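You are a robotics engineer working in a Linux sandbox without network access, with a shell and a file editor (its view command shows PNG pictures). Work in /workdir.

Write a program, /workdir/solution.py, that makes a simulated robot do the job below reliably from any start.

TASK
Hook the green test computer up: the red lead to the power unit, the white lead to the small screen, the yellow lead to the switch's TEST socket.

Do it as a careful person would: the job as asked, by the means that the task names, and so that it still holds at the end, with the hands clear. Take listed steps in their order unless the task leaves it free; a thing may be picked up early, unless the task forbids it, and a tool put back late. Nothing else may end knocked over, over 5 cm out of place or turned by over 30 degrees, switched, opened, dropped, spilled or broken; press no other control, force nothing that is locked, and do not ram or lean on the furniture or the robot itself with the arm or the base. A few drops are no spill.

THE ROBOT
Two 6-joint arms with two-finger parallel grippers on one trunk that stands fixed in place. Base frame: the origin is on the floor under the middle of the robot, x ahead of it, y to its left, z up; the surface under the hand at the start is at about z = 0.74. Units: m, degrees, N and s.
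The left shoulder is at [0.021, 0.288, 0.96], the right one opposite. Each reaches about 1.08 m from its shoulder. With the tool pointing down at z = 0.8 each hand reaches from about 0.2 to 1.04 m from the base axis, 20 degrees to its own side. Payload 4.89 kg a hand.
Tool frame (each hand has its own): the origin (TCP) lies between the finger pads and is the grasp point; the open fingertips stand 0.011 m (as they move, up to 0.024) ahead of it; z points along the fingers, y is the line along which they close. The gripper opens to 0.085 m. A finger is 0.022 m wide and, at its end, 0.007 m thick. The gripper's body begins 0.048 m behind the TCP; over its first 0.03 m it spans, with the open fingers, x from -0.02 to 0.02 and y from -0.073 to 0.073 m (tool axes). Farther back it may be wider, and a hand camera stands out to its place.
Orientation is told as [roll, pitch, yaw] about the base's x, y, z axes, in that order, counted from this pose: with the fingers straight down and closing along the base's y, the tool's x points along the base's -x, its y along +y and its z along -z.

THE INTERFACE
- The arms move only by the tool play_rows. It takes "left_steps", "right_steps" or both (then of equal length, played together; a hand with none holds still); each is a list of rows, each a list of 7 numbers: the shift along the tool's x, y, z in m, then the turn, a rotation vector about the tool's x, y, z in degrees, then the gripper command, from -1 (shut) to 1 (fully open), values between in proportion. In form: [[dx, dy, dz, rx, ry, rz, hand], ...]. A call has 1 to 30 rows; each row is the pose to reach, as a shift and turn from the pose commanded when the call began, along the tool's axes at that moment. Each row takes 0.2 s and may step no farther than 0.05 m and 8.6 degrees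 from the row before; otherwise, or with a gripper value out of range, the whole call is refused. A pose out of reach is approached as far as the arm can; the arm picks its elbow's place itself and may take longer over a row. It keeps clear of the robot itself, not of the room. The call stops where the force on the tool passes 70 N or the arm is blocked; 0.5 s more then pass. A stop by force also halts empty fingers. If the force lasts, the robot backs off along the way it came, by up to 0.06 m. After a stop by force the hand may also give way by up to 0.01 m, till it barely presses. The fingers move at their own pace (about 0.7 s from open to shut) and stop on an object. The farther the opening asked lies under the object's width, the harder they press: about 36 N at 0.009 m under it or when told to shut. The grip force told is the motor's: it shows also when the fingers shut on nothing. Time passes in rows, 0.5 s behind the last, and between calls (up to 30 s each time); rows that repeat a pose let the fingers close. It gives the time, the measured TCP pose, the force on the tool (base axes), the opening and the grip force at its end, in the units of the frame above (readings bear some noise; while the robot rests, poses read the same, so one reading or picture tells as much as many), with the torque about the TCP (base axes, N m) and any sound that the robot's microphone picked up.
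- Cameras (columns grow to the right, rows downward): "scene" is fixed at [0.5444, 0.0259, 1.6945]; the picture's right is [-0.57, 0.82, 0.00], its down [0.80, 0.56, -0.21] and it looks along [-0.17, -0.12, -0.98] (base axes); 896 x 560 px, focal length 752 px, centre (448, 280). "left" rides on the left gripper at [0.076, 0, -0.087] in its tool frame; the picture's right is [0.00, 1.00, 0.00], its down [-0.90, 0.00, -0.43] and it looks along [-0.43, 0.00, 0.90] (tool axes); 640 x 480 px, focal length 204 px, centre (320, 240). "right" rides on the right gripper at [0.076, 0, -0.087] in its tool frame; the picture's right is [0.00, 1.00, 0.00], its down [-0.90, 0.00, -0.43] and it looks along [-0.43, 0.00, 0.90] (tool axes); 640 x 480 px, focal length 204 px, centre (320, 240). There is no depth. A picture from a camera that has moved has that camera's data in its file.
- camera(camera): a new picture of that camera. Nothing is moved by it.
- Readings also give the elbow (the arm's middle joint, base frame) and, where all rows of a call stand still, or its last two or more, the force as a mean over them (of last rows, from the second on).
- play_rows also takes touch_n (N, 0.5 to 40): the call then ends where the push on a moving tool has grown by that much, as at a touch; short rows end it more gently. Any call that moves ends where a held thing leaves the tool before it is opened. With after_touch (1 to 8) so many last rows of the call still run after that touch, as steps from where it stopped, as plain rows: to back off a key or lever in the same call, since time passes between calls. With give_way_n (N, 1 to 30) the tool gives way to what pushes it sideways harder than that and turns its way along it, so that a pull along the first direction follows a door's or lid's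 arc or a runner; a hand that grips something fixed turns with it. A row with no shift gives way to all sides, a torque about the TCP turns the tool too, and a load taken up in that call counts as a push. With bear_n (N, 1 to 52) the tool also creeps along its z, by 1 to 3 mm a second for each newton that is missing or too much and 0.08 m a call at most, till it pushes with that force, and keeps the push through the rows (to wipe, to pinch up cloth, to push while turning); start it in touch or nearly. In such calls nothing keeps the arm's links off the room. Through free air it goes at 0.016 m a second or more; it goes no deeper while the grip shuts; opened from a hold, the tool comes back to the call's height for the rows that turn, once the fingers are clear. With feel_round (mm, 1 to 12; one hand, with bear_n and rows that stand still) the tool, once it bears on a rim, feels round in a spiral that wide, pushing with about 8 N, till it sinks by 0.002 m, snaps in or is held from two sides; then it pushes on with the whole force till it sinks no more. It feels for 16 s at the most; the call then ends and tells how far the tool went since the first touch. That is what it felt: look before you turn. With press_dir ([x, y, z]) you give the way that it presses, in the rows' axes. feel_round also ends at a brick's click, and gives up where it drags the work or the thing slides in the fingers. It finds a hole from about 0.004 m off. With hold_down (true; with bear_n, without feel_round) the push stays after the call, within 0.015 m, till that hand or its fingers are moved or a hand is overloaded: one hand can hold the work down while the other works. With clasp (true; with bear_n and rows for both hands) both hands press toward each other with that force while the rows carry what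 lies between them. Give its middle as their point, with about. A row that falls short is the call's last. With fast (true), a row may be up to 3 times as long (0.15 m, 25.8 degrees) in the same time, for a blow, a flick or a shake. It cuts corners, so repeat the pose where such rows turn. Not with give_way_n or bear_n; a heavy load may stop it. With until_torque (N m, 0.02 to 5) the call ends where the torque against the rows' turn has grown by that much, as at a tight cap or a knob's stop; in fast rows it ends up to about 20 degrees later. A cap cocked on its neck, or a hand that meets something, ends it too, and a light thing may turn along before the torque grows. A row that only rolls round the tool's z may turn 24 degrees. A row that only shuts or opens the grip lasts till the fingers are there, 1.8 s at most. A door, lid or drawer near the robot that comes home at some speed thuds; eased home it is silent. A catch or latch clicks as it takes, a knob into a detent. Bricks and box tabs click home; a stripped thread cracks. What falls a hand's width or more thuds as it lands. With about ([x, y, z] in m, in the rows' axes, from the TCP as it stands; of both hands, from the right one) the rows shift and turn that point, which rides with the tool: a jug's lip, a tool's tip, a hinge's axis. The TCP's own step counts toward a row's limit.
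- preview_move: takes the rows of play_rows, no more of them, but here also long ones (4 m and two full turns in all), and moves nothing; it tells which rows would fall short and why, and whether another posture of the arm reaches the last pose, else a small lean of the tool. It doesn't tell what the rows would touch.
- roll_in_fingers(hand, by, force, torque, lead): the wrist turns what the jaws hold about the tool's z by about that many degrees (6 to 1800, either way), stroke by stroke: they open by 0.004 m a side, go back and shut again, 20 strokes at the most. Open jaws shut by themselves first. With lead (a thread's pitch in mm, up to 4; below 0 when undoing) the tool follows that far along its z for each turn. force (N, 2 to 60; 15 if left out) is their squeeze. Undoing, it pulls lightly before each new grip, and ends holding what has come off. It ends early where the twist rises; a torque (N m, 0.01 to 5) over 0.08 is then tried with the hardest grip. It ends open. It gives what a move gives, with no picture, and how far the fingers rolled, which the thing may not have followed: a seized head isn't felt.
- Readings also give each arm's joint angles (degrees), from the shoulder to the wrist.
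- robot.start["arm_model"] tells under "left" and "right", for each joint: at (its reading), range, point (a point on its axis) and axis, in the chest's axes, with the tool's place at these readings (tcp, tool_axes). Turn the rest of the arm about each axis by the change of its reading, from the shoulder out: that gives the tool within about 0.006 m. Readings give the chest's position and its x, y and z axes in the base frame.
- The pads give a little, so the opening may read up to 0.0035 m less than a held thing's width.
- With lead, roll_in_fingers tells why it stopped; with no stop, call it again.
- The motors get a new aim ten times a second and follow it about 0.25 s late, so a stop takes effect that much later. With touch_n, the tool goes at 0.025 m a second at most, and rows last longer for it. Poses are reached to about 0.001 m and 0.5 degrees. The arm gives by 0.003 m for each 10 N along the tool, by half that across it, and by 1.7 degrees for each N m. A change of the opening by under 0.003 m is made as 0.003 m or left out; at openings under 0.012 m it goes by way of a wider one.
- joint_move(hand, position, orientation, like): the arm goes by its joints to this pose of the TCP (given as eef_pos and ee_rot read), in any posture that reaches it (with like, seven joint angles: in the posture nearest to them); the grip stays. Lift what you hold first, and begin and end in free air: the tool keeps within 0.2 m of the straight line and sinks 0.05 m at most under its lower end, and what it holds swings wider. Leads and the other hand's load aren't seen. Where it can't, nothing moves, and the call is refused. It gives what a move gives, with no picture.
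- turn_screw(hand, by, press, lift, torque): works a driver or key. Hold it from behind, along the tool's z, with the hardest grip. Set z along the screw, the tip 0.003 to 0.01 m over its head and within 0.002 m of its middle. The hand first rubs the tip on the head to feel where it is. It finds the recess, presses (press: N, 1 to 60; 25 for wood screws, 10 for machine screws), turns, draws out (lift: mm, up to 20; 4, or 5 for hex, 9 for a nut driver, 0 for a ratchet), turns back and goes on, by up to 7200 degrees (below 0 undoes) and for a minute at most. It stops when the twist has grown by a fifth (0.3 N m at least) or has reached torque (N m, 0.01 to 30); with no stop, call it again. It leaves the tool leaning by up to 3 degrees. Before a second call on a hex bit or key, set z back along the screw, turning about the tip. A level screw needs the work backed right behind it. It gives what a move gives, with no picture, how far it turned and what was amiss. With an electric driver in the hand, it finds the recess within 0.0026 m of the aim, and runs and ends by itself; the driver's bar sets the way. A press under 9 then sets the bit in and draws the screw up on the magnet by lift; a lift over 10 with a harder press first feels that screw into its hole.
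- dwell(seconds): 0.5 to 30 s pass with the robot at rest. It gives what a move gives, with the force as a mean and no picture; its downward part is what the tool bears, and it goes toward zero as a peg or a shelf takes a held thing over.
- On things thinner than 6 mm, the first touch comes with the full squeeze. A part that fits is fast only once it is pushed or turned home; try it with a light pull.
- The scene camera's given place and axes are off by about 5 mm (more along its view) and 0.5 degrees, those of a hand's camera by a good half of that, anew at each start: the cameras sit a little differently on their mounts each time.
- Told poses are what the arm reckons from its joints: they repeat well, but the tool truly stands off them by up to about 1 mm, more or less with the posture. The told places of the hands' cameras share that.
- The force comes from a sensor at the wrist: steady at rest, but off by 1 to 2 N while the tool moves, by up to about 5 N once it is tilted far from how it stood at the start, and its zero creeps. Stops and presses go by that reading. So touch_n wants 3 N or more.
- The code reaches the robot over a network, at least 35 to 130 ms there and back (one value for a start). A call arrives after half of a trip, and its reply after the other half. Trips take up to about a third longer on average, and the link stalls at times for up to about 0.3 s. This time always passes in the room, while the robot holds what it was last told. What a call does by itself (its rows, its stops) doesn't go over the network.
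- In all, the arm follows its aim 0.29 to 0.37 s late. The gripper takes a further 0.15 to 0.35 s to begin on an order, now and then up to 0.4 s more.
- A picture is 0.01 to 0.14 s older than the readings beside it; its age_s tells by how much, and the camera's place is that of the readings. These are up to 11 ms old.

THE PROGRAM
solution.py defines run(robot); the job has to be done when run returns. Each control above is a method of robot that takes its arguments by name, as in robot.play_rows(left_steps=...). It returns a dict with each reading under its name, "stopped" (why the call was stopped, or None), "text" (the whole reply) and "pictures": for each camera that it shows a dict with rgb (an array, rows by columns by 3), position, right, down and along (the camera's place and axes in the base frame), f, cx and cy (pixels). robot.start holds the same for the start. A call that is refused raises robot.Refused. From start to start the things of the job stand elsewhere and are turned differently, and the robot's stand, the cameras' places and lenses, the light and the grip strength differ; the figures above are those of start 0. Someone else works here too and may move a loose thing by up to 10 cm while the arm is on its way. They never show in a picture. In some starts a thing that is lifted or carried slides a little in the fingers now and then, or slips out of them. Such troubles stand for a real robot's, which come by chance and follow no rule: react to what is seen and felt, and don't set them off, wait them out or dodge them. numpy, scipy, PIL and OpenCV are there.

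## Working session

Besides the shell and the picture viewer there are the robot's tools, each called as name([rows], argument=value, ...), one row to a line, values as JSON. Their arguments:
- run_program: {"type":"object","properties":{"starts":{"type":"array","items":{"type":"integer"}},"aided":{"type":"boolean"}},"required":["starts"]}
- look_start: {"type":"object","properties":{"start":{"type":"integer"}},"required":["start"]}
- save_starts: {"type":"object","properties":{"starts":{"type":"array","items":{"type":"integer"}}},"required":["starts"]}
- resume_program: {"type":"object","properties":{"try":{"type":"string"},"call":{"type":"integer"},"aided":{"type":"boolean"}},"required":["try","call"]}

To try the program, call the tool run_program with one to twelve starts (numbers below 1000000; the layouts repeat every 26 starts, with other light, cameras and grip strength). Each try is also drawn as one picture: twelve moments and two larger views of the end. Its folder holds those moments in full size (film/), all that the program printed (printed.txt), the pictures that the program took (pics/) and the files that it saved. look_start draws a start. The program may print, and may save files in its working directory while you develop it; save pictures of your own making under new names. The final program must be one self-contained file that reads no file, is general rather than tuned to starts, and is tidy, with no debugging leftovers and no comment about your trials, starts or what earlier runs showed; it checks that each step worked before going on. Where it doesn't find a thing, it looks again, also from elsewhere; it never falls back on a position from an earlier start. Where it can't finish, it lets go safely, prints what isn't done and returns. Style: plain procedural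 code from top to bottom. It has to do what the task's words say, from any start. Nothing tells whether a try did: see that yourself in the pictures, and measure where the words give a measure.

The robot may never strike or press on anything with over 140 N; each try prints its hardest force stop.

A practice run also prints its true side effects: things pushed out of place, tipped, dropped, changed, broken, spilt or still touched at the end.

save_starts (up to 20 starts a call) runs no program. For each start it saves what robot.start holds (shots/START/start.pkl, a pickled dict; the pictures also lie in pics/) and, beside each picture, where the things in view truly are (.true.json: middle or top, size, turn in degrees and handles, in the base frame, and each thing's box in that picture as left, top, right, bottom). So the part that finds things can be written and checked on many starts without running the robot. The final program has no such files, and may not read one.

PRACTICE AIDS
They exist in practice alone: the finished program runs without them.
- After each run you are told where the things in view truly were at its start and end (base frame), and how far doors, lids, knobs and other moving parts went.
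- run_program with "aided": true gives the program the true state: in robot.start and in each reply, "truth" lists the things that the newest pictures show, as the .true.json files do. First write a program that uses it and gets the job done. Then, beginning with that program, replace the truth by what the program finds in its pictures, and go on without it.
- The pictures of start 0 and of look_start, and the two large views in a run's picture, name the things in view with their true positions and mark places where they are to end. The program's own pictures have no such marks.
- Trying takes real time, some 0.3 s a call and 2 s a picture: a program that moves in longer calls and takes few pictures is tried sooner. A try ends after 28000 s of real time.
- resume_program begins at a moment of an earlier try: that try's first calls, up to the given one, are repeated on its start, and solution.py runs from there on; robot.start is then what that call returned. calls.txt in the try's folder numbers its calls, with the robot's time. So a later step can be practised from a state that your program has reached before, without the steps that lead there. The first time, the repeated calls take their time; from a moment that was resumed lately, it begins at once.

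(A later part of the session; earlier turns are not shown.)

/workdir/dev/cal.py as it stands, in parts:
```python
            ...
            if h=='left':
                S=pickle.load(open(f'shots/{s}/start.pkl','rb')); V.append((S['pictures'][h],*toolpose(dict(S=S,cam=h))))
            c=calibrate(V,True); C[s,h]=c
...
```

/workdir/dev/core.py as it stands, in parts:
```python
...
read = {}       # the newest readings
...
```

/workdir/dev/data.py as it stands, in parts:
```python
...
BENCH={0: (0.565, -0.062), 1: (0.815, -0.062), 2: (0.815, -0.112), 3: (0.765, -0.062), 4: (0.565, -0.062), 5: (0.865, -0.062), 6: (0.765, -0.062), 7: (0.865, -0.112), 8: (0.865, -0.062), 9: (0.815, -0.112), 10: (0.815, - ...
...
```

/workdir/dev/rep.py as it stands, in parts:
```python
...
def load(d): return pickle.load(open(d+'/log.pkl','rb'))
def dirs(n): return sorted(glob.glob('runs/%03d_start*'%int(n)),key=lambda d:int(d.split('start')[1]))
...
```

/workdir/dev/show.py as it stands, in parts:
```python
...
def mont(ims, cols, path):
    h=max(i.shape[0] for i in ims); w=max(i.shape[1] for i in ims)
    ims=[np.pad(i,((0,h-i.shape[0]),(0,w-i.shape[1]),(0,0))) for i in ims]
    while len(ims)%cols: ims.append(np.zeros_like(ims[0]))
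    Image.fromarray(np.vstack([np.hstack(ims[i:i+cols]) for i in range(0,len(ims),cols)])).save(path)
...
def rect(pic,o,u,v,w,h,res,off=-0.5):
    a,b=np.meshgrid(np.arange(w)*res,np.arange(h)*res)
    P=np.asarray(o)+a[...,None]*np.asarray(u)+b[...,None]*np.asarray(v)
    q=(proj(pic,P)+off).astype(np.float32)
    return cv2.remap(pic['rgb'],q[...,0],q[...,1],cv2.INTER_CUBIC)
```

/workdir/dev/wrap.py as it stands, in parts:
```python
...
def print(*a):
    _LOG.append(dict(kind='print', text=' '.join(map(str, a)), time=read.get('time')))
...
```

```bash
cd /workdir && cat dev/wrap.py dev/replay.py dev/rep.py dev/t.py dev/build.sh; ls runs/009_start0 runs/009_start0/pics | head -80; head -30 runs/009_start0/calls.txt
```

```text
# ======== development wrapper
import pickle as _pickle, sys as _sys, traceback as _tb, builtins as _b
_run = run
_LOG = []
def print(*a):
    _LOG.append(dict(kind='print', text=' '.join(map(str, a)), time=read.get('time')))
class _Proxy:
    def __init__(s, robot): s.r = robot; s.start = robot.start; s.Refused = robot.Refused; s.n = 0
    def __getattr__(s, name):
        def call(**k):
            rep = getattr(s.r, name)(**k); s.n += 1
            f = _sys._getframe(1); st = []
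            while f and f.f_code.co_name != 'run': st.append(f.f_code.co_name); f = f.f_back
            e = dict(kind=name, n=s.n, stack=st[::-1], args={a: (v if not a.endswith('steps') else (len(v), v[-1])) for a, v in k.items()},
                     rep={a: v for a, v in rep.items() if a not in ('pictures', 'truth')}, bench=dict(bench))
            if name == 'camera':
                e['pic'] = {a: v for a, v in rep['pictures'][k['camera']].items() if a != 'rgb'}
                e['truth'] = [t for t in rep.get('truth') or [] if 'plug' in t['name'] or 'lead' in t['name']]
                e['read'] = {a: v for a, v in read.items() if a not in ('pictures', 'truth', 'arm_model')}
                e['state'] = _pickle.loads(_pickle.dumps(dict(mount=mount, table=table, sockets=sockets)))
            _LOG.append(e)
            return rep
        return call
def run(robot):
    try:
        _run(_Proxy(robot))
    except Exception:
        print('CRASH', _tb.format_exc()[-700:])
    _pickle.dump(dict(log=_LOG, mount=mount, table=table, sockets=sockets, bench=bench), open('log.pkl', 'wb'))
    _b.print(sum(s['plugged'] for s in sockets.values()), 'plugged;', [e['text'] for e in _LOG if e['kind'] == 'print' and e['text'].startswith(('CRASH', 'Cannot'))])
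import sys,os; sys.path.insert(0,'dev')
from rep import *
import core as K
def shots(d,where=None):
    D=load(d); out=[]
    for e in D['log']:
        if e['kind']=='camera' and (where is None or any(w in e['stack'] for w in ([where] if isinstance(where,str) else where))):
            e['dir']=d; out.append(e)
    return out
def rgb(e): return np.array(Image.open('%s/pics/%03d_%s.png'%(e['dir'],e['n'],e['args']['camera'])).convert('RGB'))
def camera(e):
    K.bench.update(e['bench']); K.sockets.clear(); K.sockets.update(e['state']['sockets']); K.table.update(e['state']['table'])
    h=e['args']['camera']
    return K.corrected(K.camera_from(dict(e['pic'],rgb=rgb(e)),K.bench['origin'],K.bench['axes']),e['state']['mount'][h])
def true_plugs(e,col):
    out=[]
    for t in e['truth']:
        if t['name']==col+' plug':
            yaw=t['yaw']+90; p=K.to_bench(t['centre']); out.append(np.array([*(p[:2]-K.LEADS[col]['tip']/2*K.ahead(yaw)),yaw,p[2]]))
    return out
def px(xy): return tuple(int(round(v)) for v in ((np.asarray(xy)-K.MAP_CORNER)*1000)[::-1])
def draw(e,crop=None,scale=1):
    cam=camera(e); V=K.top_view(cam)
    x,y=K.MAP_CORNER[:,None,None]+np.indices(K.MAP_SIZE)/1000
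    im=K.resample(cam,np.stack([x,y,np.full_like(x,.012)],-1)); im=np.clip(im*min(2,140/np.median(im[V['seen']>0])),0,255).astype(np.uint8)
    m=(np.clip(np.stack([V['red']+V['yellow']+V['white'],V['yellow']+V['white'],V['white']+.2*(1-V['seen'])],-1),0,1)*255).astype(np.uint8)
    F={}
    for col in K.LEADS:
        F[col]=K.loose_plugs_in(V,col)
        for s,p in F[col]:
            cv2.arrowedLine(m,px(p[:2]-.01*K.ahead(p[2])),px(p[:2]+.02*K.ahead(p[2])),(0,200,0),1)
    out=[]
    for a in (im,m):
        if crop is not None:
            j,i=px(crop[:2]); r=int(crop[2]*1000); a=np.pad(a,((r,r),(r,r),(0,0)))[i:i+2*r,j:j+2*r]
        a=up(a[::-1,::-1],scale); cv2.putText(a,'%s#%d'%(e['dir'].split('start')[1],e['n']),(2,12),0,.45,(0,255,255)); out.append(a)
    return out,V,F
import sys,glob,re; sys.path.insert(0,'dev')
from data import *
def load(d): return pickle.load(open(d+'/log.pkl','rb'))
def dirs(n): return sorted(glob.glob('runs/%03d_start*'%int(n)),key=lambda d:int(d.split('start')[1]))
def short(t): return t.replace('The ','').replace(' plug','').replace(' is home:','>').replace(' by its cable.','').replace('.','')
if __name__=='__main__':
    for d in dirs(sys.argv[1]):
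        s=int(d.split('start')[1])
        if len(sys.argv)>2 and str(s) not in sys.argv[2:]: continue
        try: D=load(d)
        except Exception as e: print(d,'no log'); continue
        L=D['log']
        print(s,'(L%d)'%(s%26),'t=%.0f'%max(e['rep'].get('time',0) for e in L if 'rep' in e),'pics',sum(e['kind']=='camera' for e in L),'table',{h[0]:round(float(v)*1000,1) for h,v in D['table'].items()},'z',{v['hand'][0]:round(float(v['place'][2])*1000,1) for v in D['sockets'].values()})
        out=[]
        for e in L:
            if e['kind']=='print': out.append(short(e['text']))
            elif e['kind']=='play_rows':
                r=e['rep']
                if r['stopped'] and 'feel_table' not in e['stack']: out.append('[#%d STOP %s: %s]'%(e['n'],'/'.join(e['stack'][1:-1]),r['stopped'][:40]))
                for l in r['text'].split('\n'):
                    if l.startswith('heard') and 'snap' not in l: out.append('[#%d %s]'%(e['n'],l))
        print('    '+'; '.join(out))
import sys; sys.path.insert(0,'dev')
from replay import *
ims=[]
for d,k in (('runs/009_start0',[0,1,10,11]),('runs/009_start10',[0,8,9]),('runs/009_start17',[0,4]),('runs/009_start24',[0]),('runs/009_start18',[7,9])):
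    S=shots(d,'close_look')
    for i in k:
        e=S[i]; camera(e); p=K.to_bench(e['read'][e['args']['camera']+'_eef_pos'])
        o,V,F=draw(e,(p[0]-.03,p[1],.085),2); ims+=o
        print(d,e['n'],p,{c:[(round(float(s),2),q.round(3).tolist()) for s,q in f if np.linalg.norm(q[:2]-p[:2])<.04] for c,f in F.items()})
mont(ims,4,'tmp/a.png')
cat dev/core.py dev/wrap.py > solution.py; python3 -m py_compile solution.py
runs/009_start0:
calls.txt
film
film.png
log.pkl
pics
printed.txt
solution.py

runs/009_start0/pics:
000_left.json
000_left.png
000_right.json
000_right.png
000_scene.json
000_scene.png
005_left.json
005_left.png
008_left.json
008_left.png
013_right.json
013_right.png
016_right.json
016_right.png
020_right.json
020_right.png
024_right.json
024_right.png
027_right.json
027_right.png
030_right.json
030_right.png
034_right.json
034_right.png
037_right.json
037_right.png
041_right.json
041_right.png
047_left.json
047_left.png
051_left.json
051_left.png
054_left.json
054_left.png
060_right.json
060_right.png
064_right.json
064_right.png
067_right.json
067_right.png
093_left.json
093_left.png
107_right.json
107_right.png
111_right.json
111_right.png
114_right.json
114_right.png
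121_left.json
121_left.png
134_right.json
134_right.png
138_right.json
138_right.png
141_right.json
141_right.png
147_left.json
147_left.png
161_right.json
161_right.png
164_right.json
164_right.png
167_right.json
167_right.png
174_left.json
174_left.png
186_right.json
186_right.png
190_right.json
190_right.png
1 1.9 s play_rows
2 2.0 s preview_move
3 5.2 s play_rows
4 5.2 s camera
5 5.3 s preview_move
6 6.8 s play_rows
7 6.9 s camera
8 10.2 s play_rows
9 10.2 s preview_move
10 13.4 s play_rows
11 13.4 s camera
12 13.5 s preview_move
13 15.2 s play_rows
14 15.2 s camera
15 15.4 s preview_move
16 17.5 s play_rows
17 17.6 s camera
18 17.6 s preview_move
19 20.8 s play_rows
20 20.9 s camera
21 21.2 s preview_move
22 23.1 s play_rows
23 23.2 s camera
24 23.6 s preview_move
25 25.5 s play_rows
26 25.5 s camera
27 25.9 s preview_move
28 27.8 s play_rows
29 27.9 s camera
30 28.2 s preview_move
```

```bash
cd /workdir && sed -n 280,580p dev/core.py
```

```text
    for picture in pictures:
        camera = camera_from(picture, np.zeros(3), np.eye(3))
        rows, columns = np.nonzero(green_blob(camera['rgb']))
        if len(rows) > 100:
            ray = camera['axes'] @ [*((np.array([columns.mean(), rows.mean()]) - camera['centre']) / camera['f']), 1]
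            depth = (TABLE + 0.032 - camera['eye'][2]) / ray[2]
            area = len(rows) * (depth / camera['f']) ** 2
            if depth > 0 and best_area < area < 0.05:
                best, best_area = camera['eye'] + depth * ray, area
    return best


def find_computer(robot):
    """Sets the bench frame roughly."""
    set_bench(0, 0, 0)
    middle = computer_in(robot.start['pictures'].values())
    for x, y in ((0.5, -0.1), (0.7, -0.1), (0.6, -0.35), (0.5, 0.1)):
        if middle is None:
            travel(robot, 'right', [x, y, 0.33])
            middle = computer_in(robot.camera(camera=name)['pictures'][name] for name in ('right', 'scene'))
    if middle is None:
        raise CannotFinish('the green computer is not to be seen')
    set_bench(middle[0] - 0.048, middle[1], 0)


def find_front(robot):
    """Lays the bench frame on the line where the computer's front face meets the table."""
    x, y = np.meshgrid(np.arange(-0.1, 0.1, 0.001), np.arange(-0.16, 0.16, 0.001), indexing='ij')
    for back, side in ((0.05, 0.0), (0.08, -0.03), (0.03, 0.03)):
        travel(robot, 'right', [-back, side, 0.15], pitch=-20)
        green = green_blob(resample(look(robot, 'right'), np.stack([x, y, np.full_like(x, 0.002)], -1)))
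        columns = np.nonzero(green.any(0))[0]
        if len(columns) < 100:
            continue
        xs, ys = x[np.argmax(green[:, columns], 0), 0], y[0, columns]
        slope = np.median((xs[60:] - xs[:-60]) / (ys[60:] - ys[:-60]))
        on_line = abs(xs - slope * ys - np.median(xs - slope * ys)) < 0.003
        if on_line.sum() > 80:
            slope, offset = np.polyfit(ys[on_line], xs[on_line], 1)
            middle = (ys[on_line].min() + ys[on_line].max()) / 2
            set_bench(*to_base([offset + slope * middle, middle, 0])[:2], -np.degrees(np.arctan(slope)))
            return
    raise CannotFinish("the computer's front face is not to be seen")


def face_points(y, z, half_width, half_height):
    """A grid on the plane of the units' faces, as somebody in front of them sees it."""
    right, down = np.meshgrid(np.arange(-half_width, half_width, FACE_PIXEL),
                              np.arange(-half_height, half_height, FACE_PIXEL))
    return np.stack([np.zeros_like(right), y - right, z - down], -1)


def socket_shape(shape, grow):
    width, height = SHAPES[shape][:2]
    a, b = np.meshgrid(np.arange(-56, 57) * FACE_PIXEL, np.arange(-44, 45) * FACE_PIXEL)
    out = np.hypot(a, b) - width / 2 if shape == 'round' else np.maximum(abs(a) - width / 2, abs(b) - height / 2)
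    return np.clip((grow - out) / FACE_PIXEL + 0.5, 0, 1).astype(np.float32)


def sockets_in(camera):
    """The sockets in a picture, as names and points: symmetric patches on an evenly coloured face."""
    points = face_points(camera['eye'][1], 0.034, 0.125, 0.026)
    face = resample(camera, points)
    scores, colours = [], []
    for shape in SHAPES:
        inside, ring = socket_shape(shape, -0.0006), socket_shape(shape, 0.0036) - socket_shape(shape, 0.0012)
        inside, ring = inside / inside.sum(), ring / ring.sum()
        colour = cv2.filter2D(face, -1, ring)
        spread = np.sqrt(np.maximum(cv2.filter2D(face * face, -1, ring) - colour ** 2, 0).sum(2))
        scores.append(np.linalg.norm(cv2.filter2D(face, -1, inside) - colour, axis=2)
                      / (spread + 3 + 0.04 * np.linalg.norm(colour, axis=2)))
        colours.append(colour)
    best = np.pad(np.max(scores, 0)[48:-48, 56:-56], ((48, 48), (56, 56)))
    face = cv2.GaussianBlur(face, (0, 0), 1.5)
    found = []
    while best.max() > 1.5:
        row, column = np.unravel_index(np.argmax(best), best.shape)
        best[:, max(0, column - 80):column + 80] = 0
        index = np.argmax([score[row, column] for score in scores])
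        width, height, on_computer, on_other = list(SHAPES.values())[index]
        a, b = int(width / 2 / FACE_PIXEL) + 8, int(height / 2 / FACE_PIXEL) + 8
        patch = face[row - b - 12:row + b + 13, column - a - 12:column + a + 13]
        symmetry = cv2.matchTemplate(patch, patch[12:-12, 12:-12][::-1, ::-1].copy(), cv2.TM_CCOEFF_NORMED)
        if symmetry.max() > 0.78:
            i, j = np.unravel_index(np.argmax(symmetry), symmetry.shape)
            red, green, blue = colours[index][row, column]
            name = on_computer if green > 1.35 * red and green > blue else on_other
            found.append((name, points[row, column] - np.array([0, j - 12, i - 12]) * FACE_PIXEL / 2))
    return found


def reads_as(camera, point, word):
    """How well the light lettering under a socket matches a word."""
    label = resample(camera, face_points(point[1], point[2] - 0.019, 0.025, 0.009)).min(2)
    ink = label > (np.percentile(label, 30) + np.percentile(label, 97)) / 2
    left, top, width, height = cv2.boundingRect(cv2.morphologyEx(ink.astype(np.uint8), cv2.MORPH_OPEN, np.ones((3, 3))))
    if min(width, height) < 10:
        return -1.0
    drawn = cv2.putText(np.zeros((80, 260), np.uint8), word, (10, 60), cv2.FONT_HERSHEY_SIMPLEX, 2, 255, 7)
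    x, y, w, h = cv2.boundingRect(drawn)
    drawn, label = (cv2.GaussianBlur(cv2.resize(image, (96, 24), interpolation=cv2.INTER_AREA), (0, 0), 2)
                    for image in (drawn[y:y + h, x:x + w].astype(np.float32), label[top:top + height, left:left + width]))
    return np.corrcoef(drawn.ravel(), label.ravel())[0, 1]


def locate_sockets(sightings):
    """Triangulates the sockets that one hand saw twice or more; they share one plane and one height."""
    groups = []
    for name, point, camera in sightings:
        group = next((g for g in groups if g[0][0] == name and abs(g[0][1][1] - point[1]) < 0.012), None)
        if group is None:
            groups.append([(name, point, camera)])
        else:
            group.append((name, point, camera))
    groups = [group for group in groups if len(group) > 1]
    if not groups:
        return {}
    height = np.median([point[2] for group in groups for _, point, _ in group])
    groups = [group for group in groups if abs(np.mean([point[2] for _, point, _ in group]) - height) < 0.005]

    def places(v):
        return [np.array([v[0] + v[1] * y, y, v[2]]) for y in v[3:]]

    def misfit(v):
        return np.concatenate([[v[1] / 0.01]] + [
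            (project(camera, place) - project(camera, point)) / 0.3
            for place, group in zip(places(v), groups) for _, point, camera in group])

    fit = least_squares(misfit, [0, 0, height] + [group[0][1][1] for group in groups], loss='soft_l1', x_scale=0.001)
    located, best_reading = {}, 0.5
    for place, group in sorted(zip(places(fit.x), groups), key=lambda pair: len(pair[1])):
        if group[0][0] != 'switch':
            located[group[0][0]] = place
            continue
        test, home = (max(reads_as(camera, point, word) for _, point, camera in group) for word in ('TEST', 'HOME'))
        if test > max(home + 0.1, best_reading):
            located['TEST'], best_reading = place, test
    return located


def find_sockets(robot):
    """Looks along the faces; a socket is served by the nearer of the hands that saw it."""
    wanted = [name for lead in LEADS.values() for name in lead['sockets']]
    sightings = {'right': [], 'left': []}
    for stations, x, pitch in ((np.arange(-0.34, 0.22, 0.09), 0.012, -25), (np.arange(-0.385, 0.26, 0.09), 0.0, -33)):
        for hand in sightings:
            for y in stations:
                if SIDE[hand] * to_base([0, y, 0])[1] > -0.07 and travel(robot, hand, [x, y, TRAVEL], pitch=pitch):
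                    camera = look(robot, hand)
                    sightings[hand] += [(name, point, camera) for name, point in sockets_in(camera)]
            for name, place in locate_sockets(sightings[hand]).items():
                if name not in sockets or SIDE[hand] * to_base(place)[1] > 0:
                    sockets[name] = dict(place=place, hand=hand, plugged=False)
        if all(name in sockets for name in wanted):
            break
    else:
        raise CannotFinish('not found: the socket ' + ', '.join(name for name in wanted if name not in sockets))

    places = {name: to_base(socket['place']) for name, socket in sockets.items()}
    xs, ys, _ = np.transpose(list(places.values()))
    slope, offset = np.polyfit(ys, xs, 1)
    set_bench(offset + slope * bench['origin'][1], bench['origin'][1], -np.degrees(np.arctan(slope)))
    for name, place in places.items():
        sockets[name]['place'] = to_bench(place)


# ---------------------------------------------------------------- the leads

def top_view(camera):
    """A picture laid flat on the table, with a soft mask for each lead."""
    x, y = MAP_CORNER[:, None, None] + np.indices(MAP_SIZE) / 1000
    points = np.stack([x, y, np.full_like(x, MAP_HEIGHT)], -1)
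    column, row = np.moveaxis(project(camera, points) - camera['centre'], -1, 0)
    seen = (abs(column) < 318) & (row > -238) & ((row < 22) | (abs(column) < 58) & (row < 115))    # not the fingers
    image = cv2.GaussianBlur(resample(camera, points), (0, 0), 0.7)
    on_mat = seen & (x < -0.02) & (x > -0.21) & (abs(y + 0.08) < 0.28)
    mat = np.median(image[on_mat if on_mat.sum() > 2000 else seen], 0)
    r, g, b = np.moveaxis(np.maximum(image, 0) / np.maximum(mat, 1) + 0.03, -1, 0)
    ground = cv2.morphologyEx(cv2.medianBlur(r, 5), cv2.MORPH_CLOSE, np.ones((9, 9)))
    ground = cv2.morphologyEx(ground, cv2.MORPH_OPEN, cv2.getStructuringElement(cv2.MORPH_ELLIPSE, (35, 35)))
    masks = {
        'red': ramp((r - np.maximum(g, b)) / r, 0.2, 0.42) * ramp(r, 0.15, 0.3) * ramp(g / r, 0.68, 0.56),
        'white': ramp(r / ground, 1.06, 1.24) * ramp(b / r, 0.55, 0.7) * ramp(g / r, 0.7, 0.8),
        'yellow': ramp((np.minimum(r, g) - b) / np.maximum(r, g), 0.25, 0.45) * ramp(g / r, 0.5, 0.62)
        * ramp(g / r, 1.15, 1.0) * ramp(r, 0.2, 0.4),
    }
    view = {colour: (mask * seen).astype(np.float32) for colour, mask in masks.items()}
    return dict(view, light=np.log(r), seen=seen.astype(np.float32), eye=camera['eye'])


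def sample(view, layer, xy, z):
    """A layer of the top view where it shows points at the height z."""
    eye = view['eye']
    flat = eye[:2] + (xy - eye[:2]) * np.asarray((eye[2] - MAP_HEIGHT) / (eye[2] - z))[..., None]
    return map_coordinates(layer, np.moveaxis((flat - MAP_CORNER) * 1000, -1, 0), order=1)


def spread_out(poses, along, across):
    """A grid of points around each pose (x, y, yaw): so far along it and so far to its left."""
    a, b = (part.ravel()[:, None] for part in np.meshgrid(along, across))
    poses = np.asarray(poses)[..., None, :]
    return poses[..., :2] + a * ahead(poses[..., 2]) + b * ahead(poses[..., 2] + 90)


def plug_score(view, colour, poses):
    """How much the mask at each pose looks like a plug's body with a cable behind it."""
    half, height, tip = LEADS[colour]['width'] / 2, LEADS[colour]['height'], LEADS[colour]['tip']

    def cover(along, across, heights):
        points = spread_out(poses, along, across)
        return [sample(view, view[colour], points, z) for z in heights]

    def outside(along, across):
        return np.minimum(*cover(along, across, (0.002, height - 0.001))).mean(1)

    length = np.linspace(-0.0125, 0.0125, 8)
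    body = cover(length, np.linspace(0.0015 - half, half - 0.0015, 4),
                 [height - 0.001] if colour == 'white' else [height - 0.001, 0.003])
    stub = cover(np.linspace(-0.017, -0.032, 6), [0.0], [0.006])
    return (np.mean(body, (0, 2)) + 0.4 * (np.mean(stub, (0, 2)) - 1)
            - 0.7 * outside(length, [-half - 0.0035, -half - 0.0015, half + 0.0015, half + 0.0035])
            - 0.3 * outside([-0.017, -0.020], [-half - 0.001, half + 0.001])
            - 0.3 * outside([0.016, 0.018], [-half, half])
            - 0.3 * outside([0.018 + tip, 0.022 + tip, 0.026 + tip], [0.0]))


def edge_score(view, colour, poses):
    """How sharply the picture changes across the outline of a plug's top at each pose."""
    half, top = LEADS[colour]['width'] / 2, LEADS[colour]['height'] - 0.0005
    layer = view['light' if colour == 'white' else colour]
    length = np.linspace(-0.011, 0.011, 8)
    shoulders = [0.001 - half, 0.002 - half, half - 0.002, half - 0.001]
    front = shoulders if colour == 'white' else np.linspace(0.002 - half, half - 0.002, 4)

    def level(inset):
        parts = [spread_out(poses, length, [inset - half, half - inset]), spread_out(poses, [HALF_BODY - inset], front)]
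        if colour == 'white':
            parts.append(spread_out(poses, [inset - HALF_BODY], shoulders))
        return sum(sample(view, layer, points, top).mean(1) for points in parts)

    return level(0.0008) - level(-0.0008)


def best_pose(score, pose, reach, count, turns):
    offsets = np.linspace(-reach, reach, count)
    poses = pose + np.stack(np.meshgrid(offsets, offsets, turns), -1).reshape(-1, 3)
    scores = score(poses)
    pose = poses[np.argmax(scores)]
    pose[2] = (pose[2] + 180) % 360 - 180
    return pose, scores.max()


def loose_plugs_in(view, colour):
    """The plugs of a colour that lie well in view, as scores and poses (middle of the body, yaw)."""
    mask = view[colour].copy()
    for name in LEADS[colour]['sockets']:
        if sockets[name]['plugged']:
            seat, eye = sockets[name]['place'] - [HALF_BODY, 0, 0], view['eye']
            flat = eye[:2] + (seat[:2] - eye[:2]) * (eye[2] - MAP_HEIGHT) / (eye[2] - seat[2])
            cv2.circle(mask, ((flat - MAP_CORNER) * 1000).astype(int)[::-1].tolist(), 20, 0, -1)
    thick = cv2.GaussianBlur(mask, (0, 0), LEADS[colour]['width'] * 330)
    x, y = MAP_CORNER[:, None, None] + np.indices(MAP_SIZE) / 1000
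    thick[np.hypot(x - view['eye'][0], y - view['eye'][1]) > 0.85 * view['eye'][2]] = 0
    found = []
    for _ in range(10):
        i, j = np.unravel_index(np.argmax(thick), thick.shape)
        if thick[i, j] < 0.45:
            break
        cv2.circle(thick, (int(j), int(i)), 22, 0, -1)
        pose = np.array([x[i, j], y[i, j], 0.0])
        for search in ((0.009, 7, np.arange(-180, 180, 12)), (0.003, 7, np.arange(-10, 11, 2.5))):
            pose, score = best_pose(lambda poses: plug_score(view, colour, poses), pose, *search)
        whole = sample(view, view['seen'], spread_out(pose, [-0.025, 0.016], [-0.01, 0.01]), MAP_HEIGHT).min() > 0.5
        if whole and score > 0.55:
            found.append((score, pose))
    return found


def overview(robot, colours):
    """Looks down on the mat until the loose plugs of these colours are found, each lead's from right to left."""
    views, found = [], {colour: [] for colour in LEADS}
    missing = {colour: sum(not sockets[name]['plugged'] for name in LEADS[colour]['sockets']) for colour in LEADS}
    stations = [(-0.07, 0.07, 0.20), (-0.07, -0.21, 0.20), (-0.02, -0.34, 0.22), (-0.05, -0.07, 0.16),
                (-0.14, -0.15, 0.17), (-0.14, 0.10, 0.17), (-0.04, 0.10, 0.13), (-0.04, -0.25, 0.13),
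                (-0.14, -0.33, 0.17), (-0.07, 0.20, 0.20)]
    for station in stations:
        if not any(travel(robot, hand, station) and views.append(top_view(look(robot, hand))) is None
                   for hand in ('right', 'left')):
            continue
        plugs = {}
        for colour in LEADS:
            found[colour] += loose_plugs_in(views[-1], colour)
            plugs[colour] = []
            for _, pose in sorted(found[colour], key=lambda pair: -pair[0]):
                if all(np.linalg.norm(pose[:2] - other[:2]) > 0.022 for other in plugs[colour]):
                    plugs[colour].append(pose)
            plugs[colour] = sorted(plugs[colour][:missing[colour]], key=lambda pose: pose[1])
        if len(views) > 1 and all(len(plugs[colour]) == missing[colour] for colour in colours):
            break
    return views, plugs
```

```bash
cd /workdir && python3 - <<'E'
import sys; sys.path.insert(0,'dev')
from rep import *
for d in dirs(9):
    D=load(d); c=[e for e in D['log'] if e['kind']=='camera']
    fs=sorted(f for f in glob.glob(d+'/pics/*.png') if not f.split('/')[-1].startswith('000'))
    print(d,len(c),len(fs),[e['n'] for e in c[:5]],[f.split('/')[-1] for f in fs[:5]])
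E
python3 dev/rep.py 9; cat dev/show.py dev/data.py
```

```text
runs/009_start0 97 97 [4, 7, 11, 14, 17] ['005_left.png', '008_left.png', '013_right.png', '016_right.png', '020_right.png']
runs/009_start1 94 94 [4, 7, 11, 14, 17] ['005_left.png', '008_left.png', '013_right.png', '017_right.png', '020_right.png']
runs/009_start3 111 111 [4, 7, 11, 14, 17] ['004_left.png', '008_left.png', '013_right.png', '016_right.png', '019_right.png']
runs/009_start10 88 88 [4, 7, 11, 14, 17] ['004_left.png', '008_left.png', '013_right.png', '016_right.png', '019_right.png']
runs/009_start17 65 65 [4, 7, 11, 14, 17] ['004_left.png', '008_left.png', '013_right.png', '016_right.png', '019_right.png']
runs/009_start18 79 79 [4, 7, 11, 14, 17] ['004_left.png', '008_left.png', '013_right.png', '016_right.png', '019_right.png']
runs/009_start20 7 7 [3, 5, 8, 10, 12] ['003_left.png', '005_left.png', '008_right.png', '010_right.png', '013_right.png']
runs/009_start24 114 114 [4, 7, 11, 14, 17] ['004_left.png', '008_left.png', '013_right.png', '016_right.png', '019_right.png']
0 (L0) t=593 pics 97 table {'l': -0.1, 'r': -0.1} z {'r': 35.8, 'l': 35.8}
    Pulling the red clear; Pulling the red clear; Pulling the red clear; Pulling the red clear; red> power unit; red> POWER; Laying the yellow aside; Laying the yellow aside; Laying the yellow aside; Laying the yellow aside; white is no longer where it was; Pulling the white clear; white is no longer where it was; white is no longer where it was; Pulling the white clear; white is no longer where it was; white is no longer where it was; white is no longer where it was; white is no longer where it was; Cannot finish: the white lead would not go in; Not done: the white lead is not in the socket VIDEO; Not done: the white lead is not in the socket screen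; Not done: the yellow lead is not in the socket NETWORK; Not done: the yellow lead is not in the socket TEST
1 (L1) t=801 pics 94 table {'l': -0.4, 'r': -0.0} z {'r': 36.2, 'l': 35.5}
    Pulling the yellow clear; red> POWER; red> power unit; Pulling the yellow clear; Pulling the yellow clear; Pulling the yellow clear; Laying the yellow aside; Pulling the white clear; white> screen; white> VIDEO; Pulling the yellow clear; yellow> NETWORK; Pulling the yellow clear; Pulling the yellow clear; [#408 heard: pop]; Pulling the yellow clear; Pulling the yellow clear; Pulling the yellow clear; Pulling the yellow clear; Pulling the yellow clear; [#492 STOP pick_up/pull_clear/pinch/move: stopped in row 8 (right hand): the force]; Pulling the yellow clear; [#507 STOP pick_up/pull_clear/pinch/move: stopped in row 8 (right hand): the force]; Pulling the yellow clear; Cannot finish: the yellow lead would not go in; Not done: the yellow lead is not in the socket TEST
3 (L3) t=681 pics 111 table {'l': 0.2, 'r': -0.1} z {'r': 35.8, 'l': 35.7}
    Pulling the red clear; Pulling the red clear; Pulling the red clear; Pulling the red clear; Pulling the white clear; Pulling the white clear; Pulling the red clear; Pulling the white clear; white is no longer where it was; red> power unit; red> POWER; Laying the yellow aside; Laying the yellow aside; [#348 STOP move_aside/put_down/shift: stopped in row 4 (right hand): the force]; Laying the yellow aside; [#373 STOP move_aside/put_down/shift: stopped in row 4 (right hand): the force]; Pulling the yellow clear; white is no longer where it was; white is no longer where it was; Pulling the white clear; Pulling the white clear; white is no longer where it was; Pulling the white clear; Pulling the white clear; Pulling the white clear; Pulling the white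 clear; Cannot finish: the white lead would not go in; Not done: the white lead is not in the socket VIDEO; Not done: the white lead is not in the socket screen; Not done: the yellow lead is not in the socket NETWORK; Not done: the yellow lead is not in the socket TEST
10 (L10) t=537 pics 88 table {'l': 0.4, 'r': -0.2} z {'r': 35.4, 'l': 36.4}
    Pulling the red clear; Pulling the red clear; red> power unit; red> POWER; Laying the yellow aside; Laying the yellow aside; Laying the yellow aside; Laying the yellow aside; white is no longer where it was; white is no longer where it was; white is no longer where it was; white is no longer where it was; white is no longer where it was; white is no longer where it was; white is no longer where it was; Pulling the white clear; white is no longer where it was; Cannot finish: the white lead would not go in; Not done: the white lead is not in the socket VIDEO; Not done: the white lead is not in the socket screen; Not done: the yellow lead is not in the socket NETWORK; Not done: the yellow lead is not in the socket TEST
17 (L17) t=416 pics 65 table {'l': -0.2, 'r': -0.2} z {'r': 36.0, 'l': 35.0}
    Pulling the yellow clear; Pulling the yellow clear; Pulling the yellow clear; Laying the yellow aside; Pulling the red clear; Pulling the red clear; Pulling the red clear; Pulling the red clear; Pulling the red clear; Pulling the red clear; Pulling the red clear; Pulling the red clear; Pulling the red clear; Cannot finish: the red lead would not go in; Not done: the red lead is not in the socket POWER; Not done: the red lead is not in the socket power unit; Not done: the white lead is not in the socket VIDEO; Not done: the white lead is not in the socket screen; Not done: the yellow lead is not in the socket NETWORK; Not done: the yellow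 lead is not in the socket TEST
18 (L18) t=407 pics 79 table {'r': -0.7} z {'r': 34.9}
    red> power unit; red> POWER; Laying the yellow aside; Laying the yellow aside; Pulling the yellow clear; Laying the yellow aside; Pulling the white clear; Pulling the white clear; white is no longer where it was; Pulling the white clear; Pulling the white clear; Pulling the white clear; Pulling the white clear; Pulling the white clear; white is no longer where it was; Cannot finish: the white lead would not go in; Not done: the white lead is not in the socket VIDEO; Not done: the white lead is not in the socket screen; Not done: the yellow lead is not in the socket NETWORK; Not done: the yellow lead is not in the socket TEST
20 (L20) t=5 pics 7 table {} z {}
    Cannot finish: the computer's front face is not to be seen; Not done: the red lead is not in the socket POWER; Not done: the red lead is not in the socket power unit; Not done: the white lead is not in the socket VIDEO; Not done: the white lead is not in the socket screen; Not done: the yellow lead is not in the socket NETWORK; Not done: the yellow lead is not in the socket TEST
24 (L24) t=645 pics 114 table {'l': -0.3, 'r': -0.4} z {'r': 36.0, 'l': 35.3}
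    white is no longer where it was; white is no longer where it was; white is no longer where it was; white is no longer where it was; Pulling the red clear; Pulling the red clear; red> power unit; red> POWER; Laying the yellow aside; Laying the yellow aside; Laying the yellow aside; Laying the yellow aside; white> VIDEO; white is no longer where it was; Pulling the white clear; Pulling the white clear; Pulling the white clear; Pulling the white clear; white is no longer where it was; Pulling the white clear; white is no longer where it was; white is no longer where it was; Cannot finish: the white lead would not go in; Not done: the white lead is not in the socket screen; Not done: the yellow lead is not in the socket NETWORK; Not done: the yellow lead is not in the socket TEST
import sys, pickle, numpy as np, cv2
from PIL import Image
def mont(ims, cols, path):
    h=max(i.shape[0] for i in ims); w=max(i.shape[1] for i in ims)
    ims=[np.pad(i,((0,h-i.shape[0]),(0,w-i.shape[1]),(0,0))) for i in ims]
    while len(ims)%cols: ims.append(np.zeros_like(ims[0]))
    Image.fromarray(np.vstack([np.hstack(ims[i:i+cols]) for i in range(0,len(ims),cols)])).save(path)
def up(im,k): return cv2.resize(np.ascontiguousarray(im),None,fx=k,fy=k,interpolation=cv2.INTER_CUBIC)
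def proj(pic,P):
    d=np.asarray(P)-pic['position']
    z=d@pic['along']
    return np.stack([pic['cx']+pic['f']*(d@pic['right'])/z, pic['cy']+pic['f']*(d@pic['down'])/z],-1)
def rect(pic,o,u,v,w,h,res,off=-0.5):
    a,b=np.meshgrid(np.arange(w)*res,np.arange(h)*res)
    P=np.asarray(o)+a[...,None]*np.asarray(u)+b[...,None]*np.asarray(v)
    q=(proj(pic,P)+off).astype(np.float32)
    return cv2.remap(pic['rgb'],q[...,0],q[...,1],cv2.INTER_CUBIC)
import sys,json,glob; sys.path.insert(0,'dev')
from show import *
np.set_printoptions(precision=2,suppress=True,linewidth=170)
BENCH={0: (0.565, -0.062), 1: (0.815, -0.062), 2: (0.815, -0.112), 3: (0.765, -0.062), 4: (0.565, -0.062), 5: (0.865, -0.062), 6: (0.765, -0.062), 7: (0.865, -0.112), 8: (0.865, -0.062), 9: (0.815, -0.112), 10: (0.815, -0.062), 11: (0.865, -0.062), 12: (0.865, -0.062), 13: (0.865, -0.062), 14: (0.815, -0.162), 15: (0.865, -0.112), 16: (0.865, -0.062), 17: (0.865, -0.062), 18: (0.765, -0.162), 19: (0.865, -0.112), 20: (0.865, -0.062), 21: (0.865, -0.062), 22: (0.815, -0.062), 23: (0.765, -0.062), 24: (0.665, -0.062), 25: (0.865, -0.062)}
SURVEY=(2,3,5,10,11,12,13,15,17,18,21,24)
def survey(s): return pickle.load(open(f'runs/007_start{s}/log.pkl','rb'))
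```

```bash
cd /workdir && python3 - <<'E'
s=open('dev/replay.py').read()
s=s.replace("""    D=load(d); out=[]
    for e in D['log']:
""","""    D=load(d); out=[]
    fs=sorted((f for f in glob.glob(d+'/pics/*.png') if not f.split('/')[-1].startswith('000')),key=lambda f:int(f.split('/')[-1].split('_')[0]))
    for f,e in zip(fs,[e for e in D['log'] if e['kind']=='camera']): e['file']=f
    for e in D['log']:
""")
s=s.replace("Image.open('%s/pics/%03d_%s.png'%(e['dir'],e['n'],e['args']['camera']))","Image.open(e['file'])")
open('dev/replay.py','w').write(s)
E
python3 dev/t.py
```

```text
runs/009_start0 77 [-0.05  0.13  0.09] {'red': [(0.87, [-0.051, 0.133, 14.5]), (0.66, [-0.066, 0.129, -158.5])], 'white': [], 'yellow': []}
runs/009_start0 100 [-0.09  0.12  0.09] {'red': [(0.86, [-0.092, 0.124, 17.0]), (0.68, [-0.108, 0.119, -168.0])], 'white': [], 'yellow': []}
runs/009_start0 338 [-0.01 -0.18  0.09] {'red': [], 'white': [(1.0, [-0.034, -0.198, -2.5])], 'yellow': []}
runs/009_start0 352 [-0.01 -0.18  0.09] {'red': [], 'white': [(1.0, [-0.034, -0.199, -2.5])], 'yellow': []}
runs/009_start10 77 [-0.14  0.16  0.09] {'red': [(0.94, [-0.136, 0.156, 29.0]), (0.63, [-0.149, 0.149, -156.0])], 'white': [], 'yellow': []}
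runs/009_start10 297 [-0.01 -0.11  0.09] {'red': [], 'white': [], 'yellow': []}
runs/009_start10 311 [-0.01 -0.11  0.09] {'red': [], 'white': [], 'yellow': []}
runs/009_start17 76 [-0.11  0.02  0.09] {'red': [], 'white': [], 'yellow': [(0.87, [-0.105, 0.023, 19.0])]}
runs/009_start17 165 [-0.14  0.08  0.09] {'red': [(0.89, [-0.137, 0.076, 31.0]), (0.66, [-0.15, 0.068, -141.5])], 'white': [], 'yellow': []}
runs/009_start24 104 [-0.25  0.04  0.09] {'red': [], 'white': [(0.56, [-0.262, 0.065, -98.5])], 'yellow': []}
runs/009_start18 245 [-0.01 -0.18  0.09] {'red': [], 'white': [], 'yellow': []}
runs/009_start18 270 [-0.01 -0.18  0.09] {'red': [], 'white': [], 'yellow': []}
```

View /workdir/tmp/a.png

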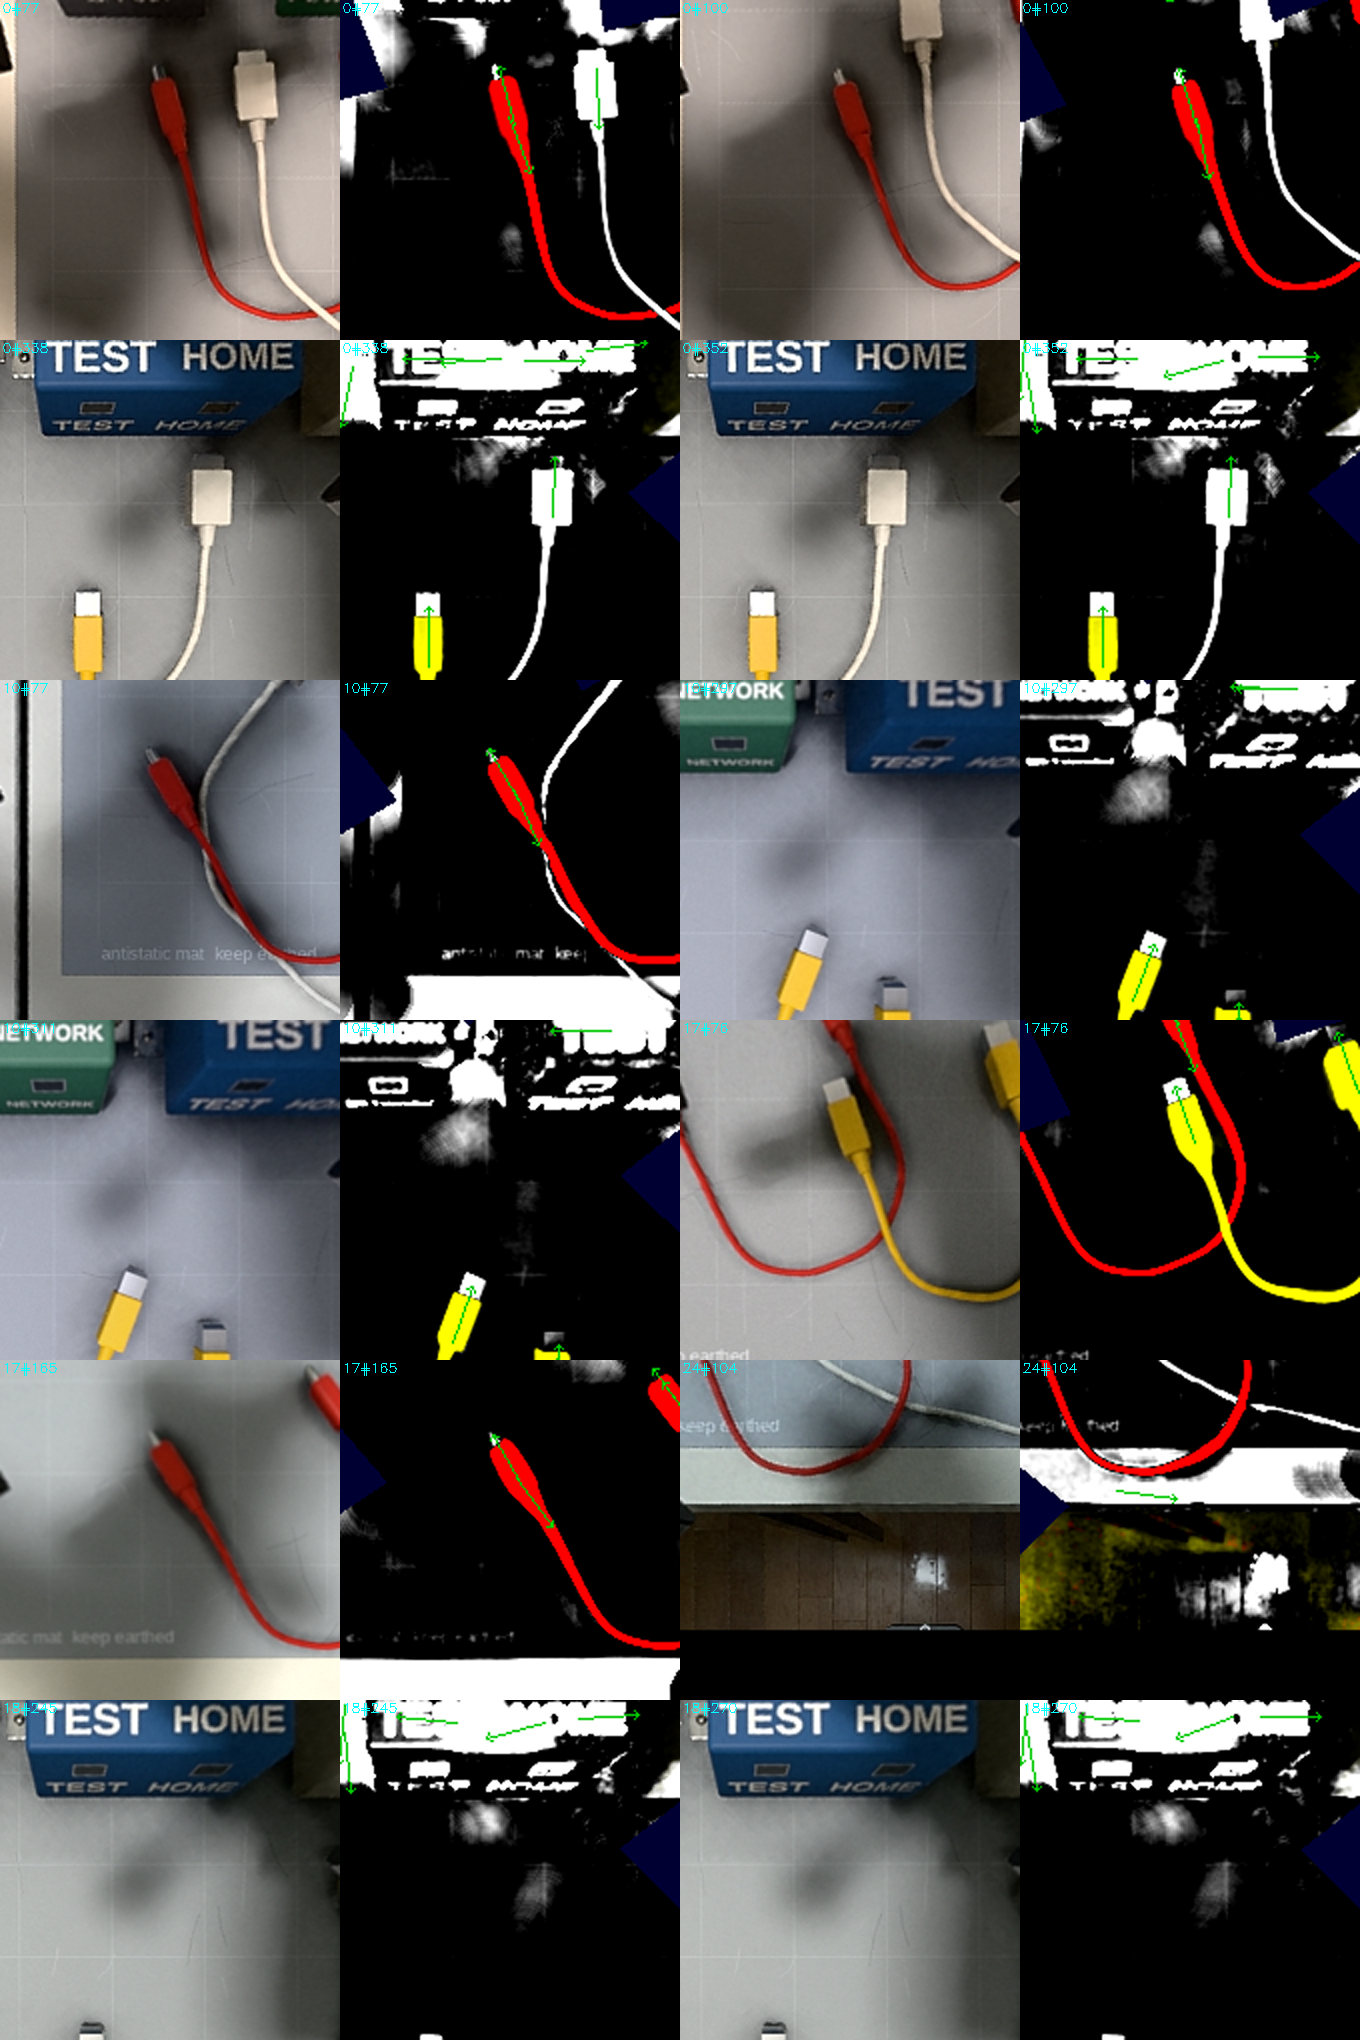

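```bash
cd /workdir && sed -n 580,640p dev/core.py
```

```text
def cable_behind(view, colour, plug):
    """Poses along a plug's cable, 4 mm apart and each heading for the plug."""
    ridge = cv2.GaussianBlur(view[colour], (0, 0), 1.2)
    pose = np.append(plug[:2] - 0.024 * ahead(plug[2]), plug[2])
    turns = np.arange(-40, 41, 4.0)
    poses = []
    for _ in range(35):
        rays = spread_out(pose + turns[:, None] * [0, 0, 1], -np.linspace(0.003, 0.015, 5), [0.0])
        strength = sample(view, ridge, rays, 0.003).mean(1) - 0.002 * abs(turns)
        if strength.max() < 0.2:
            break
        yaw = pose[2] + turns[np.argmax(strength)]
        pose = np.append(pose[:2] - 0.004 * ahead(yaw), yaw)
        poses.append(pose)
    return poses


def room_for_fingers(view, colour, pose, width, lows):
    """The place, opening and fingertip height of a grip across this pose that meets nothing, or None."""
    plugged = [c for c in LEADS if any(sockets[name]['plugged'] for name in LEADS[c]['sockets'])]
    every = (np.max([view[c] for c in LEADS], 0) > 0.5).astype(np.float32)
    thick = cv2.morphologyEx(every, cv2.MORPH_OPEN, cv2.getStructuringElement(cv2.MORPH_ELLIPSE, (9, 9)))
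    others = np.max([view[c] for c in LEADS if c != colour], 0)
    fixed = np.max([view[c] for c in plugged if c != colour] + [np.zeros_like(every)], 0)
    length = np.linspace(-0.012, 0.012, 13)
    if sample(view, others, spread_out(pose, length, np.linspace(-width / 2, width / 2, 9)), 0.008).mean() > 0.06:
        return None

    def free(side, margin, low):
        outer = width / 2 + margin + FINGER
        swept = spread_out(pose, length, side * np.arange(width / 2 + 0.0025, outer + 0.0015, 0.001))
        upper = spread_out(pose, length, side * np.arange(0, outer + 0.004, 0.001))
        hanging = 0.003 + 0.033 * ramp(upper[:, 0], -0.135, -0.05)
        knuckles = np.concatenate([spread_out(pose, [-0.0195, 0.0195], [side * (outer + 0.006)]),
                                   spread_out(pose, [-0.0135, 0.0135], [side * (outer + 0.024)])])
        finger = spread_out(pose, np.linspace(-0.02, 0.02, 9), side * np.arange(0, outer + 0.012, 0.002))
        seats = [sockets[name]['place'] for name in sockets if sockets[name]['plugged']]
        return (knuckles[:, 0].max() < -0.002
                and sample(view, every if low < CABLE else thick, swept, 0.006).mean() < 0.02
                and sample(view, fixed, upper[hanging > 0.006], hanging[hanging > 0.006]).sum() < 4
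                and not any(np.any((finger[:, 0] > -0.042) & (abs(finger[:, 1] - seat[1]) < 0.010)) for seat in seats))

    for low in lows:
        left, right = (next((margin for margin in (0.007, 0.005, 0.0035, 0.0025) if free(side, margin, low)), None)
                       for side in (1, -1))
        if left and right:
            return pose[:2] + (left - right) / 2 * ahead(pose[2] + 90), width + left + right, low
    return None


def in_a_lane(xy, colours):
    """Whether a plug there would lie under one of these leads once that is plugged in."""
    return np.any([(xy[..., 0] > -0.14) & (abs(xy[..., 1] - sockets[name]['place'][1]) < 0.038)
                   for colour in colours for name in LEADS[colour]['sockets']], 0)


def free_spot(views, plugs, colour, near, toward):
    """A clear place on the mat for a plug, close to where it is and to its socket."""
    earlier = list(LEADS)[:list(LEADS).index(colour)]
```

```bash
cd /workdir && cat > dev/t.py <<'E'
import sys; sys.path.insert(0,'dev')
from data import *
ims=[]
for s in range(26):
    S=pickle.load(open(f'shots/{s}/start.pkl','rb'))
    xf,yv=BENCH[s]
    p=S['pictures']['scene']
    im=rect(p,[xf+.11,yv+.27,.746],[0,-1,0],[-1,0,0],330,200,.002)
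    im=np.clip(im*min(2,150/np.median(im[80:160,30:300])),0,255).astype(np.uint8)
    cv2.putText(im,str(s),(2,14),0,.5,(0,255,255),1); ims.append(im)
mont(ims,4,'tmp/a.png')
E
python3 dev/t.py
```

```text
(no output)
```

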